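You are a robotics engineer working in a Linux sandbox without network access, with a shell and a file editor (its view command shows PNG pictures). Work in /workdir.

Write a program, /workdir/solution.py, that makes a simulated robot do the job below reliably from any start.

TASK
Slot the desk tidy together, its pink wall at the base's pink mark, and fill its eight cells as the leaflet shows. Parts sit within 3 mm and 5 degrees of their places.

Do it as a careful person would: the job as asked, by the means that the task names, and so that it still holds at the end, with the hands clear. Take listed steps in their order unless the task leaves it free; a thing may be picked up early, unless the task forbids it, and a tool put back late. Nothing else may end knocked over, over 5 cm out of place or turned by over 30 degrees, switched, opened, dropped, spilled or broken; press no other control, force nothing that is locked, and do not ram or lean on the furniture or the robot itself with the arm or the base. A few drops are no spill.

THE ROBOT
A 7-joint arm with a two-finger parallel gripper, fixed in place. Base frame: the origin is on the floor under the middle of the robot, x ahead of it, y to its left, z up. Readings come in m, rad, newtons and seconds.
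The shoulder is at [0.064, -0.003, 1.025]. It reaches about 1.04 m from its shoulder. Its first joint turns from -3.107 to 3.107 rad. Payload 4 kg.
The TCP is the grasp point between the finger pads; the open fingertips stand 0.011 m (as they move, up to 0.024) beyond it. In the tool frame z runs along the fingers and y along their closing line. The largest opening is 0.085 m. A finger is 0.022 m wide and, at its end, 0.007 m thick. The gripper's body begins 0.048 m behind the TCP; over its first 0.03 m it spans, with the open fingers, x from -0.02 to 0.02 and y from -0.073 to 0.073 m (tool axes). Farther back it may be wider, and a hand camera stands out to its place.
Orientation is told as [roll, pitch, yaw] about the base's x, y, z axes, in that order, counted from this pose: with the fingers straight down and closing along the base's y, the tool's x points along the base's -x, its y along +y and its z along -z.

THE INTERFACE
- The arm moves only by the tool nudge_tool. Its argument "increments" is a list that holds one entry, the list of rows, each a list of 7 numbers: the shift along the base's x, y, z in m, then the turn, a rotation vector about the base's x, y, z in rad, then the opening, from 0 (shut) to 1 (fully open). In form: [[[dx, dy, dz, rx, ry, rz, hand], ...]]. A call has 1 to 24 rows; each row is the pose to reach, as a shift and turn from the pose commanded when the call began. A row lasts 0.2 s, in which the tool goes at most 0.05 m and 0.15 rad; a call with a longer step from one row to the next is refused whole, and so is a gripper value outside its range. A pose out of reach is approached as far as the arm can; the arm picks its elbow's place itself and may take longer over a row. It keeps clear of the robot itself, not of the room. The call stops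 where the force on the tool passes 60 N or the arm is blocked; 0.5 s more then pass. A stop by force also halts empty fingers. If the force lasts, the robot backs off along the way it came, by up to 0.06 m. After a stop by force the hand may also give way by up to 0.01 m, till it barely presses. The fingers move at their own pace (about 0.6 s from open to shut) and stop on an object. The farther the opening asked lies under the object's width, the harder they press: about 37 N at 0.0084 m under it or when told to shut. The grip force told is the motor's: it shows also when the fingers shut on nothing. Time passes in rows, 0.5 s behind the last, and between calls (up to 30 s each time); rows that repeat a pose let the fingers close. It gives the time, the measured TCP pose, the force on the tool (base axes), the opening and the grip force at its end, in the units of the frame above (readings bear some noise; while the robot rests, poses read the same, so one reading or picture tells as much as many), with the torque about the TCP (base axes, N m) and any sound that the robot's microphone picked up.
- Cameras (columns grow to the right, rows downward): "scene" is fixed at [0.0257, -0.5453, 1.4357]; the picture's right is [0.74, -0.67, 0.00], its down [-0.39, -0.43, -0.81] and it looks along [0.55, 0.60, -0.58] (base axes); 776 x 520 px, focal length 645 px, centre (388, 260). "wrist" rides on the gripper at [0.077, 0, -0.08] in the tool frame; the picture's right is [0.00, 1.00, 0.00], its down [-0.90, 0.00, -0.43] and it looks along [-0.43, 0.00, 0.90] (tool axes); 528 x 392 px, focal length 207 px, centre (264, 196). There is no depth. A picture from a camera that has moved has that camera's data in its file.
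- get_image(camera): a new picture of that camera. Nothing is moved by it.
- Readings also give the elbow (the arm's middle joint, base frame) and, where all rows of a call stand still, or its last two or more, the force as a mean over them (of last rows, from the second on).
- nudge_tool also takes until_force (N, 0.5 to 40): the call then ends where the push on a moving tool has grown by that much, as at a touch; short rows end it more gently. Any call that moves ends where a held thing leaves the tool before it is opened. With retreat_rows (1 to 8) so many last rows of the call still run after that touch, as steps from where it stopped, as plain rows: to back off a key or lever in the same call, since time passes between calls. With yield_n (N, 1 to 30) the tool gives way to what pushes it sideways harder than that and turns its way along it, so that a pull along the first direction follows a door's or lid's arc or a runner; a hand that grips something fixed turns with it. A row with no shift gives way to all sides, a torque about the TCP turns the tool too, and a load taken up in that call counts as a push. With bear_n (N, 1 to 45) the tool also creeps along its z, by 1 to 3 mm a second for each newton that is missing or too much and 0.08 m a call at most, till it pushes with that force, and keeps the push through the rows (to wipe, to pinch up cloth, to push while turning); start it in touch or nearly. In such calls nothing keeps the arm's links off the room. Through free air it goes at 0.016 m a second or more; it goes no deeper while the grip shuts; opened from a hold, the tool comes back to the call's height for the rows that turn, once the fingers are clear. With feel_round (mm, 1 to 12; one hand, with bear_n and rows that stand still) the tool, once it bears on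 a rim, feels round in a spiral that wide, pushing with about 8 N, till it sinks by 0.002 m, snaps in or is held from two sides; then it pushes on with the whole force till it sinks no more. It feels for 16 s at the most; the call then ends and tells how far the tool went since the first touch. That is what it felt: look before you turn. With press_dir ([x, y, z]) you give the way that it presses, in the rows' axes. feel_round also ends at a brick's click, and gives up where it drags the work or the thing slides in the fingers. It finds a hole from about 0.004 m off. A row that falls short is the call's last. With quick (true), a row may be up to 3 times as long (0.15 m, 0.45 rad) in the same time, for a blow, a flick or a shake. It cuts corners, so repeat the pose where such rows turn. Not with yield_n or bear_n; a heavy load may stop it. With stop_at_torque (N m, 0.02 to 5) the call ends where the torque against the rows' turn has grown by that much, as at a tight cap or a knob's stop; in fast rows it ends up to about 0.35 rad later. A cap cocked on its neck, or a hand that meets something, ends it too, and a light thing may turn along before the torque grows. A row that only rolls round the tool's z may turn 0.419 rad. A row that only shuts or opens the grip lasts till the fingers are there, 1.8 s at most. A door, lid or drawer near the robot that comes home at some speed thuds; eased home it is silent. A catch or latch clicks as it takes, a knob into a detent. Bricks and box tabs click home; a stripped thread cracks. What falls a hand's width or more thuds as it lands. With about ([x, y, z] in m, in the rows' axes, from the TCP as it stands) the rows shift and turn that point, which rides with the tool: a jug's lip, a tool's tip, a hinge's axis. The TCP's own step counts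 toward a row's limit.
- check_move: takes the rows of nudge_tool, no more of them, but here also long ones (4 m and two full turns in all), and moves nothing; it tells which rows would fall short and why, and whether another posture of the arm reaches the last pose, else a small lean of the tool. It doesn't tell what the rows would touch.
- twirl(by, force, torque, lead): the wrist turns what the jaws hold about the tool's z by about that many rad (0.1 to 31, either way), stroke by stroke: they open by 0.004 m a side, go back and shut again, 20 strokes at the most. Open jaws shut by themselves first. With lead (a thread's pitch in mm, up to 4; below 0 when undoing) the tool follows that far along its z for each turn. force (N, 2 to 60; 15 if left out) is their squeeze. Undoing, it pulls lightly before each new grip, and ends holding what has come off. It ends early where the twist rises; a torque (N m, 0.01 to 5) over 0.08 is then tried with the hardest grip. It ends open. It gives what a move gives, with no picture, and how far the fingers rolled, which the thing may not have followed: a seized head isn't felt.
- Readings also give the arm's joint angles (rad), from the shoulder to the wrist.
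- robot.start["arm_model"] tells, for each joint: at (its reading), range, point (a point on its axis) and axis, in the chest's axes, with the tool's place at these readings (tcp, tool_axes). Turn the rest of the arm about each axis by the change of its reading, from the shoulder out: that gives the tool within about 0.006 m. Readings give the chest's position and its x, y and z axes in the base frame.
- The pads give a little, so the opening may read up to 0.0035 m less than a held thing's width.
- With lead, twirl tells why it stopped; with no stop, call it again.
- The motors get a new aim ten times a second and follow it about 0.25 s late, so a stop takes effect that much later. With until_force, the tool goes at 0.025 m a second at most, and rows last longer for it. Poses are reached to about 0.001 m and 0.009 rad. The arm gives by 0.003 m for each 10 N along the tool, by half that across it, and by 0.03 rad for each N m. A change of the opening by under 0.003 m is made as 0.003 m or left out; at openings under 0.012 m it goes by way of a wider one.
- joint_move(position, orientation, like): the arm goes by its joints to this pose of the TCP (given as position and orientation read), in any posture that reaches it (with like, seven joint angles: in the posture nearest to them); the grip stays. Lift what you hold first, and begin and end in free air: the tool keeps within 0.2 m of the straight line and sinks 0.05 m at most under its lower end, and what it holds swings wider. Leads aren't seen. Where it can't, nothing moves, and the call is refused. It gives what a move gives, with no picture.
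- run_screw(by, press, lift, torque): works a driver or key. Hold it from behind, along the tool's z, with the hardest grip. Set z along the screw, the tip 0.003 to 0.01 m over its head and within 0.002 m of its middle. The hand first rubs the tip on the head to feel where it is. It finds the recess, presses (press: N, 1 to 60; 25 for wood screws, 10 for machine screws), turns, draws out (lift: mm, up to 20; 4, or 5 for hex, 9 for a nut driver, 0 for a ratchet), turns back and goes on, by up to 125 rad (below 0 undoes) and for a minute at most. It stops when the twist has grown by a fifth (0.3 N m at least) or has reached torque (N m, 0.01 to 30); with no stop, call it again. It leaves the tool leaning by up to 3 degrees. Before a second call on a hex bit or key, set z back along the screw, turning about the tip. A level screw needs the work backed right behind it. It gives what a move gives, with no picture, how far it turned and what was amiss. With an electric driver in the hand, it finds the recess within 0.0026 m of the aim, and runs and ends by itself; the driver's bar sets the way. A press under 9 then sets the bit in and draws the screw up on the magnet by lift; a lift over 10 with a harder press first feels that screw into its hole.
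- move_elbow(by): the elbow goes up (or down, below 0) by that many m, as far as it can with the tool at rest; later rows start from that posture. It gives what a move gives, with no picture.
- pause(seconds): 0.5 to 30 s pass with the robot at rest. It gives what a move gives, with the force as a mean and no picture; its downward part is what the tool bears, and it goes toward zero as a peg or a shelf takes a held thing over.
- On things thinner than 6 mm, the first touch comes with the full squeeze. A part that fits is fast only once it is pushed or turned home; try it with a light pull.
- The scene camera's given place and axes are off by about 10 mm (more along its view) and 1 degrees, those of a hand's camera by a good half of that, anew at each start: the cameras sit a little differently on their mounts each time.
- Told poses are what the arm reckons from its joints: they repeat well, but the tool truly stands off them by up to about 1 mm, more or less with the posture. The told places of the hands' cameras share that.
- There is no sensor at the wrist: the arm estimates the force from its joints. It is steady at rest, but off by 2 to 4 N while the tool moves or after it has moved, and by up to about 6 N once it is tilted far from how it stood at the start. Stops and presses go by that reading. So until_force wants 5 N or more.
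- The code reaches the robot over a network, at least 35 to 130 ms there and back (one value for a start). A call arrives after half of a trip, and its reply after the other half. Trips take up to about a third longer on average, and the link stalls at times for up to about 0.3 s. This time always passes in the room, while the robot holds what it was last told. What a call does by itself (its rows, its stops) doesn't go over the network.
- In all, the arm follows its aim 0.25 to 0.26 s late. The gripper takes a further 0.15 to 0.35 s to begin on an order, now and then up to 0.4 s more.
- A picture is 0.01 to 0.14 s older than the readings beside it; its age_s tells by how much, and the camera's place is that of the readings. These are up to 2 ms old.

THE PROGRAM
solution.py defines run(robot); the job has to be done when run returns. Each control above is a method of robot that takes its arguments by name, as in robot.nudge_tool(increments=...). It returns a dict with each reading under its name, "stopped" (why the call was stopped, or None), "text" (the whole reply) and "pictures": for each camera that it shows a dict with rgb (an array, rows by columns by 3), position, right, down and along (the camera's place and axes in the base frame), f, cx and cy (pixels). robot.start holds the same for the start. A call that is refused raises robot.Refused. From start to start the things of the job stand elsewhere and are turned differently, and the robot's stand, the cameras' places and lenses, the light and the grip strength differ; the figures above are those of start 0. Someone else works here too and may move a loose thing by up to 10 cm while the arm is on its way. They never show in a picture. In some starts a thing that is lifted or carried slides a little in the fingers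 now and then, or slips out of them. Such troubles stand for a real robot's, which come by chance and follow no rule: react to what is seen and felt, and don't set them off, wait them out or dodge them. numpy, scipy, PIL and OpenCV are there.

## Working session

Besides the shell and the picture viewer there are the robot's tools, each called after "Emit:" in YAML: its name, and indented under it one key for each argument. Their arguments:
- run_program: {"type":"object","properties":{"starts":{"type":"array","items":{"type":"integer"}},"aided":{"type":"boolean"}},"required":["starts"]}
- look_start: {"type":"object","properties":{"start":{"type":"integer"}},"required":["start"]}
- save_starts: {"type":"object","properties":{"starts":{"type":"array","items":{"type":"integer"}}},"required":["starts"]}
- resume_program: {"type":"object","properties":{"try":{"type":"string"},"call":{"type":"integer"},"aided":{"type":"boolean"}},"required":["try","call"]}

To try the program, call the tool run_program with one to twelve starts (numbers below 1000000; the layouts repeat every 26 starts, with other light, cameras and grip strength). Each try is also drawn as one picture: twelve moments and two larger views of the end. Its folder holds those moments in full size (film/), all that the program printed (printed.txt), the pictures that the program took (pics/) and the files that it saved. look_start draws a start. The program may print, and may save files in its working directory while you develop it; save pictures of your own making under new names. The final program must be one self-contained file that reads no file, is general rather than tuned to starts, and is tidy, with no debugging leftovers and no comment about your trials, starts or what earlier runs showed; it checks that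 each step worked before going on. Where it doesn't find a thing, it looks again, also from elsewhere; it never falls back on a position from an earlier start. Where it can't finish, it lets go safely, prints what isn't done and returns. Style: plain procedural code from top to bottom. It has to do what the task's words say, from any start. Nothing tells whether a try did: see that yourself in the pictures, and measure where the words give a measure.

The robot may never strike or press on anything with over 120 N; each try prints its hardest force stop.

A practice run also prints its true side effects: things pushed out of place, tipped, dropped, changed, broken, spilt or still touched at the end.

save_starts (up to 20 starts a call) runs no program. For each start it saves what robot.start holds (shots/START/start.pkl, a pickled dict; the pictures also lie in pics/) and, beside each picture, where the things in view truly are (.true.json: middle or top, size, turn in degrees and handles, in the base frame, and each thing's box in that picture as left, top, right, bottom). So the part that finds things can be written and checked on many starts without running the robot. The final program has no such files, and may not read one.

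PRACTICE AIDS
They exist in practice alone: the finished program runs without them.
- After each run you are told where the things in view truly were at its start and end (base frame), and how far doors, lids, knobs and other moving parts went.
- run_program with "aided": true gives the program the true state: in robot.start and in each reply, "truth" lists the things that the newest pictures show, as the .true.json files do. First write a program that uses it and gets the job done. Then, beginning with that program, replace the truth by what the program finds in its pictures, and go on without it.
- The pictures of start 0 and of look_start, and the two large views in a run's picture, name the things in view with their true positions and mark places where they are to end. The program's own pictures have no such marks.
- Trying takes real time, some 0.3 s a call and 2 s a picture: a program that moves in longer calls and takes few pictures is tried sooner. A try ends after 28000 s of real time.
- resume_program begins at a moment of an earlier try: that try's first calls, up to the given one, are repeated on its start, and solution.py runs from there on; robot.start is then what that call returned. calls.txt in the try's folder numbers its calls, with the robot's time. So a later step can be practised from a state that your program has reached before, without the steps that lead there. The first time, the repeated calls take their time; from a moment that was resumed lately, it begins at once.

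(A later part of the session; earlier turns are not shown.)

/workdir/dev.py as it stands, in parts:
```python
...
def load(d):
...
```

View /workdir/runs/053_start910/film.png

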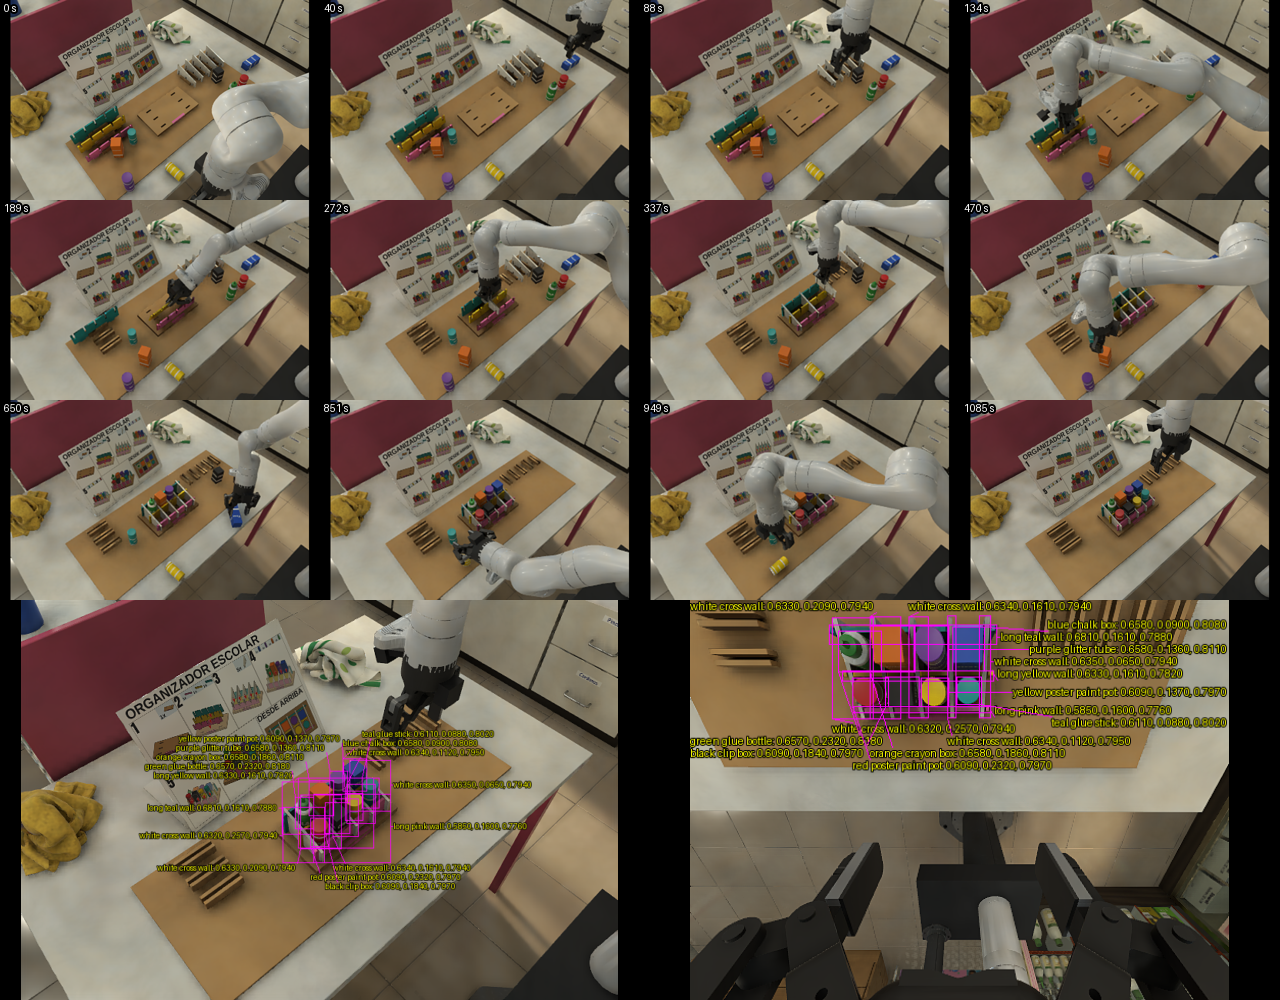

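```bash
cd /workdir && ls runs/053_start903 runs/053_start903/film | head -40 && cat runs/053_start902/printed.txt && ls shots/0 shots/0/pics 2>/dev/null && python - <<'E'
import json,glob
f=sorted(glob.glob('/workdir/shots/0/**/*.true.json',recursive=True))
print(f)
print(json.dumps(json.load(open(f[0])))[:3500])
E
```

```text
runs/053_start903:
calls.txt
film
film.png
pics
printed.txt
solution.py

runs/053_start903/film:
00_0s.png
01_28s.png
02_77s.png
03_106s.png
04_135s.png
05_172s.png
06_229s.png
07_286s.png
08_357s.png
09_444s.png
10_579s.png
11_708s.png
Setback: the black box is not where it was.
Setback: the black box is not where it was.
Setback: the black box is not where it was.
The desk tidy is put together and filled.
shots/0:
pics
start.pkl

shots/0/pics:
000_scene.json
000_scene.png
000_scene.true.json
000_wrist.json
000_wrist.png
000_wrist.true.json
['/workdir/shots/0/pics/000_scene.true.json', '/workdir/shots/0/pics/000_wrist.true.json']
{"time_s": 0.0, "things": [{"name": "long pink wall", "centre": [0.66, 0.445, 0.77], "size": [0.216, 0.006, 0.049], "yaw": -90.0, "tilt": 0, "foot_top_z": [0.746, 0.795], "box": [277, 179, 322, 226]}, {"name": "long yellow wall", "centre": [0.71, 0.445, 0.776], "size": [0.216, 0.006, 0.061], "yaw": -90.0, "tilt": 0, "foot_top_z": [0.746, 0.807], "box": [276, 156, 342, 217]}, {"name": "long teal wall", "centre": [0.76, 0.445, 0.782], "size": [0.216, 0.006, 0.073], "yaw": -90.0, "tilt": 0, "foot_top_z": [0.746, 0.819], "box": [295, 145, 361, 209]}, {"name": "white cross wall", "centre": [0.71, -0.025, 0.779], "size": [0.006, 0.12, 0.067], "yaw": -90.0, "tilt": 0, "foot_top_z": [0.746, 0.813], "box": [450, 261, 506, 323]}, {"name": "white cross wall", "centre": [0.71, -0.075, 0.779], "size": [0.006, 0.12, 0.067], "yaw": -90.0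, "tilt": 0, "foot_top_z": [0.746, 0.813], "box": [474, 274, 530, 337]}, {"name": "white cross wall", "centre": [0.71, -0.125, 0.779], "size": [0.006, 0.12, 0.067], "yaw": -90.0, "tilt": 0, "foot_top_z": [0.746, 0.813], "box": [506, 289, 556, 351]}, {"name": "white cross wall", "centre": [0.71, -0.175, 0.779], "size": [0.006, 0.12, 0.067], "yaw": -90.0, "tilt": 0, "foot_top_z": [0.746, 0.813], "box": [525, 304, 583, 374]}, {"name": "white cross wall", "centre": [0.71, -0.225, 0.779], "size": [0.006, 0.12, 0.067], "yaw": -90.0, "tilt": 0, "foot_top_z": [0.746, 0.813], "box": [552, 320, 612, 393]}, {"name": "green glue bottle", "centre": [0.502, -0.096, 0.803], "size": [0.036, 0.036, 0.115], "yaw": -174.0, "tilt": 0, "foot_top_z": [0.746, 0.861], "box": [403, 330, 432, 401]}, {"name": "orange crayon box", "centre": [0.612, 0.441, 0.796], "size": [0.036, 0.036, 0.1], "yaw": -40.0, "tilt": 0, "foot_top_z": [0.746, 0.846], "box": [255, 168, 280, 221]}, {"name": "purple glitter tube", "centre": [0.48, 0.489, 0.796], "size": [0.036, 0.036, 0.1], "yaw": 120.0, "tilt": 0, "foot_top_z": [0.746, 0.846], "box": [181, 180, 208, 234]}, {"name": "blue chalk box", "centre": [0.572, -0.343, 0.758], "size": [0.036, 0.036, 0.094], "yaw": 86.0, "tilt": 90, "foot_top_z": [0.74, 0.776], "box": [555, 430, 641, 513]}, {"name": "red poster paint pot", "centre": [0.508, -0.186, 0.782], "size": [0.036, 0.036, 0.072], "yaw": 123.0, "tilt": 0, "foot_top_z": [0.746, 0.818], "box": [453, 380, 485, 438]}, {"name": "black clip box", "centre": [0.614, -0.134, 0.782], "size": [0.036, 0.036, 0.072], "yaw": -11.0, "tilt": 0, "foot_top_z": [0.746, 0.818], "box": [472, 322, 512, 381]}, {"name": "yellow poster paint pot", "centre": [0.413, 0.331, 0.758], "size": [0.036, 0.036, 0.072], "yaw": -85.0, "tilt": 89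, "foot_top_z": [0.733, 0.782], "box": [184, 257, 231, 292]}, {"name": "teal glue stick", "centre": [0.616, 0.368, 0.787], "size": [0.033, 0.033, 0.082], "yaw": 123.0, "tilt": 0, "foot_top_z": [0.746, 0.828], "box": [281, 190, 301, 235]}]}
```

View /workdir/runs/053_start902/film.png

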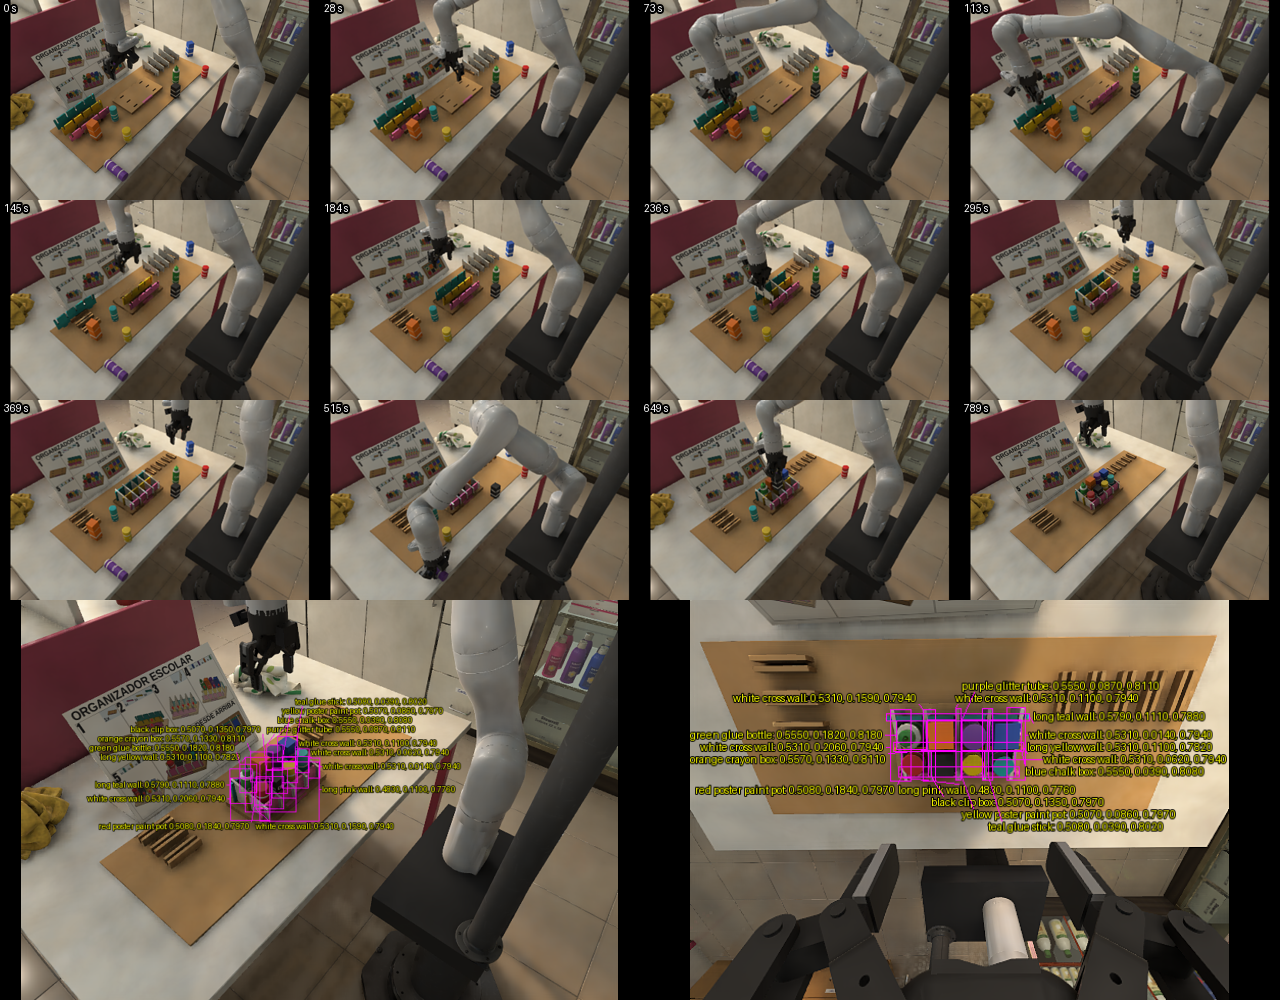

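View /workdir/runs/053_start911/film.png

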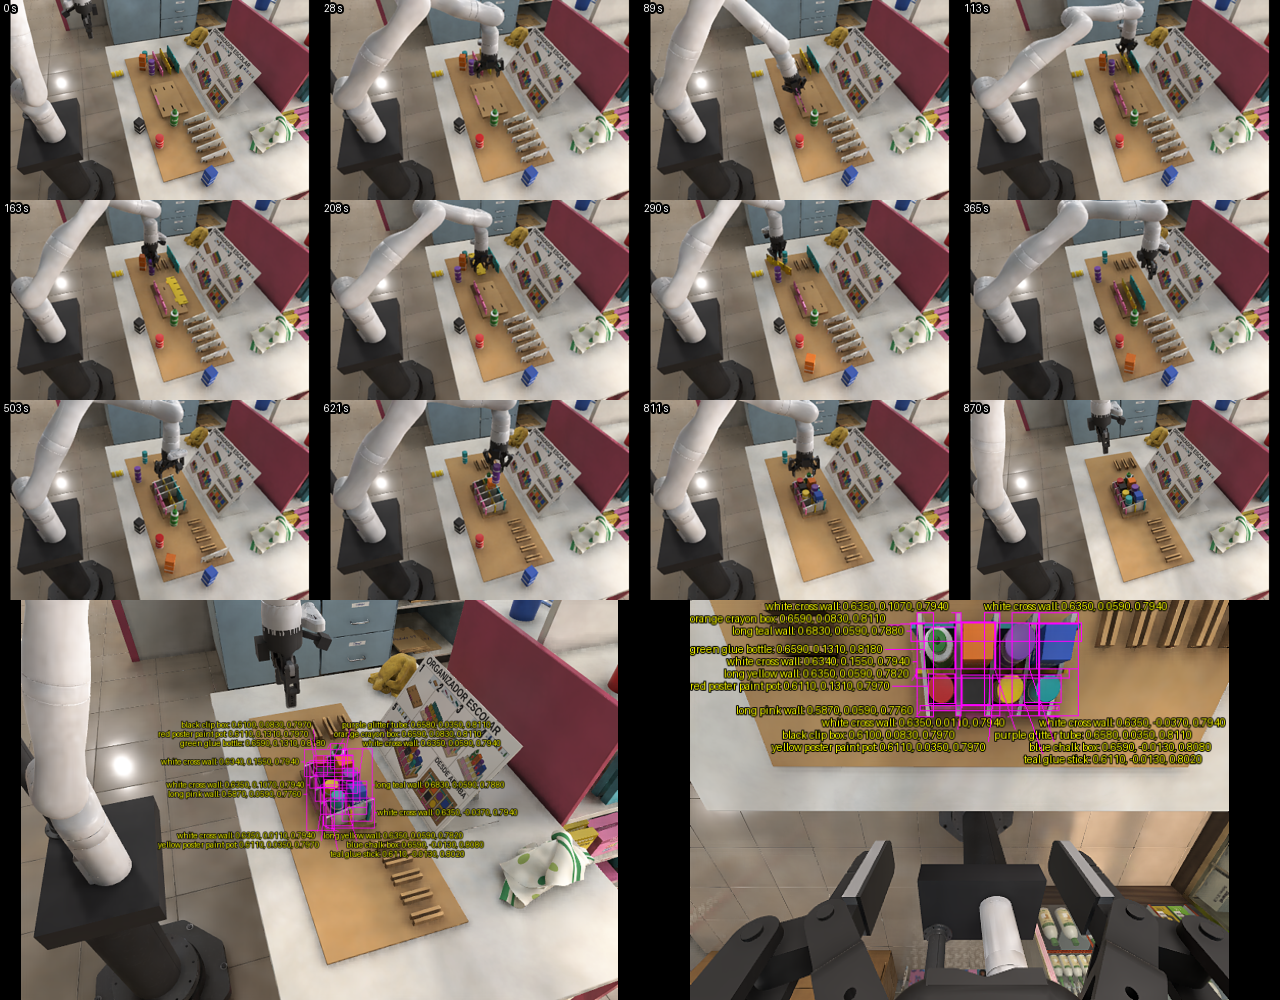

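```bash
cd /workdir && grep -n "not where it was" -B25 -A12 solution.py | head -150; grep -n "TRIES\|ATTEMPTS\|range(.*attempt\|for attempt" solution.py
```

```text
1599-    return rating
1600-
1601-
1602-def refit_loose(w, views, one):
1603-    """Finds exactly where a thing rests whose place is roughly known. Gives a rating by the last view."""
1604-    tried = []
1605-    for one.pose in [one.pose, one.pose @ turn('z', 180)][:2 if one.kind == 'cross' else 1]:
1606-        tried.append((settle(w, views, one, known(w, one), (10, 6, 4, 3, 2)), one.pose))
1607-    best = max(tried, key=lambda t: t[0])[1]
1608-    return best_fit(w, views[-1:], one, known(w, one), [best], slack_of(0.3, 0.3, 0.3, 0.1, 0.1, 0.3), (2,))
1609-
1610-
1611-# ---------------------------------------------------------------- handling
1612-
1613-MOST_MOVES = 30
1614-
1615-
1616-def confirm(w, views, one):
1617-    """Checks in a new view that the thing and its neighbours are still in their places."""
1618-    views.append(look(w))
1619-    expected = one.pose
1620-    if refit_loose(w, views, one) < 0.2 or not is_near(expected, one.pose, 0.012, 0.3):
1621-        forget(one)
1622-    moved = notice_moved(w, views[-1:]) if one.pose is not None else [one]
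1623-    if moved:
1624:        raise Setback(f'the {moved[0].name} is not where it was')
1625-
1626-
1627-def close_on(w, grip):
1628-    """Shuts the fingers. A wall that they tip up needs a lift to lie flat between them."""
1629-    if set_opening(w, 0, grip):
1630-        return True
1631-    low = w.aim
1632-    if w.reply['grip_width'] > grip.width:
1633-        drive(w, [drawn_in(shift(0, 0, 0.045) @ low)], touch=20, step=0.005)
1634-        if set_opening(w, 0, grip):
1635-            return True
1636-        drive(w, [low], touch=7)
--
1681-
1682-def release(w, opening):
1683-    one, w.held = w.held, None
1684-    one.pose = measured(w) @ inverse(w.grip)
1685-    set_opening(w, opening)
1686-
1687-
1688-def height_over(w, place):
1689-    """How far the held thing is above a pose."""
1690-    return (measured(w) @ inverse(w.grip))[2, 3] - place[2, 3]
1691-
1692-
1693-def check_held(w):
1694-    """Looks how the held thing sits in the fingers, and gives the view."""
1695-    view = look(w)
1696-    if refit_held(w, view) < 0.15:
1697-        raise Setback(f'the {w.held.name} has shifted in the fingers')
1698-    return view
1699-
1700-
1701-def line_up(w, *goals):
1702-    """Brings the held part over the tidy and to some poses in the base's frame, with a look before each."""
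1703-    hover(w, w.base.pose @ goals[0] @ w.grip)
1704-    for goal in goals:
1705-        if refit_tidy(w, [check_held(w)]) < TIDY_SEEN:
1706:            raise Setback('the tidy is not where it was')
1707-        move(w, [drawn_in(w.base.pose @ goal @ w.grip)], touch=9)
1708-
1709-
1710-def slot_long_wall(w, seat, wiggle):
1711-    """Leans the wall so that one edge of its tabs finds the slots, draws it home and rights it."""
1712-    slots, from_edge = pose(seat[:3, 3]), pose((3 * MM, 0, 9 * MM), seat[:3, :3])
1713-
1714-    def leaning(x, y, z, lean):
1715-        return slots @ shift(x * MM, y * MM, z * MM) @ turn('y', -lean) @ from_edge
1716-
1717-    def follow(*stations):
1718-        drive(w, [w.base.pose @ leaning(*s) @ w.grip for s in stations], touch=18, step=0.003)
```

```bash
cd /workdir && cat > /tmp/chk.py <<'E'
import numpy as np
# mm: pink, yellow, teal, 5 cross walls, green, orange, purple, blue, red, black, yellow pot, teal stick
D={
900:"536 108 776;584 108 782;632 108 788;583 108 794;583 204 794;584 12 794;583 156 794;584 60 794;607 180 818;607 132 811;608 84 811;609 37 808;560 179 797;561 132 797;559 85 797;560 36 802",
901:"534 160 776;582 160 782;630 160 788;582 160 794;582 256 794;582 64 794;582 208 794;582 112 794;606 231 818;606 184 811;606 136 811;607 87 808;559 232 797;559 183 797;559 135 797;559 88 802",
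902:"483 110 776;531 110 782;579 111 788;531 110 794;531 206 794;531 14 794;531 159 794;531 62 794;555 182 818;557 133 811;555 87 811;555 39 808;508 184 797;507 135 797;507 86 797;508 39 802",
903:"585 60 776;633 60 782;681 60 788;633 60 794;633 156 794;633 -36 794;633 108 794;633 12 794;657 132 818;657 85 811;656 37 811;657 -12 808;609 132 797;608 85 797;609 36 797;610 -12 802",
904:"484 10 776;532 10 782;580 10 788;532 10 794;532 106 794;532 -86 794;532 58 794;532 -38 794;555 82 818;556 34 811;555 -14 811;557 -63 808;508 82 797;508 34 797;508 -14 797;508 -62 802",
905:"583 62 776;632 62 782;680 61 788;632 62 794;632 157 794;632 -34 794;632 110 794;632 13 794;655 134 818;655 86 811;656 38 811;655 -11 808;608 133 797;609 85 797;608 37 797;608 -11 802",
906:"484 61 776;532 61 782;580 60 788;532 60 794;532 156 794;532 -35 794;532 108 794;531 13 794;556 132 818;556 85 811;555 36 811;556 -12 808;508 132 797;508 85 797;508 36 797;508 -10 802",
907:"585 109 776;633 109 782;681 110 788;633 109 794;633 205 794;634 13 794;633 157 794;634 61 794;657 182 818;658 134 811;658 86 811;659 38 808;609 181 797;610 134 797;610 85 797;610 38 802",
908:"583 161 776;631 161 782;679 161 788;631 161 794;632 257 794;631 65 794;631 209 794;631 113 794;656 232 818;655 185 811;656 137 811;656 90 808;608 233 797;608 185 797;607 137 797;608 90 802",
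909:"486 59 776;534 59 782;582 59 788;534 59 794;533 155 794;534 -37 794;533 107 794;534 11 795;556 131 818;558 84 811;558 35 811;558 -12 808;509 132 797;509 82 797;510 36 797;510 -12 802",
910:"585 160 776;633 161 782;681 161 788;634 161 794;632 257 794;635 65 794;633 209 794;634 112 795;657 232 818;658 186 811;658 136 811;658 90 808;609 232 797;609 184 797;609 137 797;611 88 802",
911:"587 59 776;635 59 782;683 59 788;635 59 794;634 155 794;635 -37 794;635 107 794;635 11 794;659 131 818;659 83 811;658 35 811;659 -13 808;611 131 797;610 83 797;611 35 797;611 -13 802"}
N=np.array([[-48,0,776],[0,0,782],[48,0,788],[0,0,794],[0,96,794],[0,-96,794],[0,48,794],[0,-48,794],[24,72,818],[24,24,811],[24,-24,811],[24,-72,808],[-24,72,797],[-24,24,797],[-24,-24,797],[-24,-72,802]],float)
for s,t in D.items():
    P=np.array([[float(v) for v in r.split()] for r in t.split(';')])
    p=P[:,0]+1j*P[:,1]; n=N[:,0]+1j*N[:,1]
    c=p[:8].mean(); r=(np.conj(n[:8])*(p[:8]-c)).sum(); r/=abs(r)
    e=np.hypot(abs((p-c)/r-n),P[:,2]-N[:,2])
    print(s,'walls %.1f items %.1f mm'%(e[:8].max(),e[8:].max()))
E
python /tmp/chk.py; echo; for d in runs/052_* runs/053_*; do echo $d slips $(grep -c "slipped" $d/printed.txt) misses $(grep -c "did not get hold" $d/printed.txt) $(cmp -s $d/solution.py solution.py && echo same-file); done; grep -niE "debug|trial|todo|earlier run|start [0-9]|truth" solution.py; sed -n 1,22p solution.py
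```

```text
900 walls 0.6 items 1.5 mm
901 walls 0.0 items 1.4 mm
902 walls 0.8 items 2.4 mm
903 walls 0.0 items 1.4 mm
904 walls 0.0 items 1.4 mm
905 walls 0.9 items 1.3 mm
906 walls 0.9 items 1.5 mm
907 walls 0.6 items 1.4 mm
908 walls 0.5 items 1.6 mm
909 walls 1.0 items 1.4 mm
910 walls 1.3 items 1.3 mm
911 walls 0.5 items 1.0 mm

runs/052_start621 slips 0 misses 0 same-file
runs/052_start794 slips 0 misses 0 same-file
runs/053_start900 slips 0 misses 0 same-file
runs/053_start901 slips 1 misses 0 same-file
runs/053_start902 slips 0 misses 0 same-file
runs/053_start903 slips 0 misses 0 same-file
runs/053_start904 slips 1 misses 1 same-file
runs/053_start905 slips 3 misses 1 same-file
runs/053_start906 slips 0 misses 0 same-file
runs/053_start907 slips 0 misses 0 same-file
runs/053_start908 slips 0 misses 0 same-file
runs/053_start909 slips 0 misses 0 same-file
runs/053_start910 slips 4 misses 0 same-file
runs/053_start911 slips 1 misses 0 same-file
773:    """Like search, but for any pose at all: many trial poses grope their way into the thing's colour."""
"""Slots the desk tidy together and fills it as the leaflet shows, guided by the wrist camera.

Every thing is modelled as a few convex, coloured pieces. The same models serve to find the things in the
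pictures and to keep the hand clear of them. Poses are 4 x 4 matrices in m, shapes are given in mm.
All that is known of the robot and the table is kept in one record, w, which the functions pass along.
"""
import functools
import itertools
from types import SimpleNamespace

import cv2
import numpy as np
from scipy.ndimage import map_coordinates
from scipy.spatial import ConvexHull
from scipy.spatial.transform import Rotation

MM = 0.001
inverse = np.linalg.inv


# ---------------------------------------------------------------- poses
```

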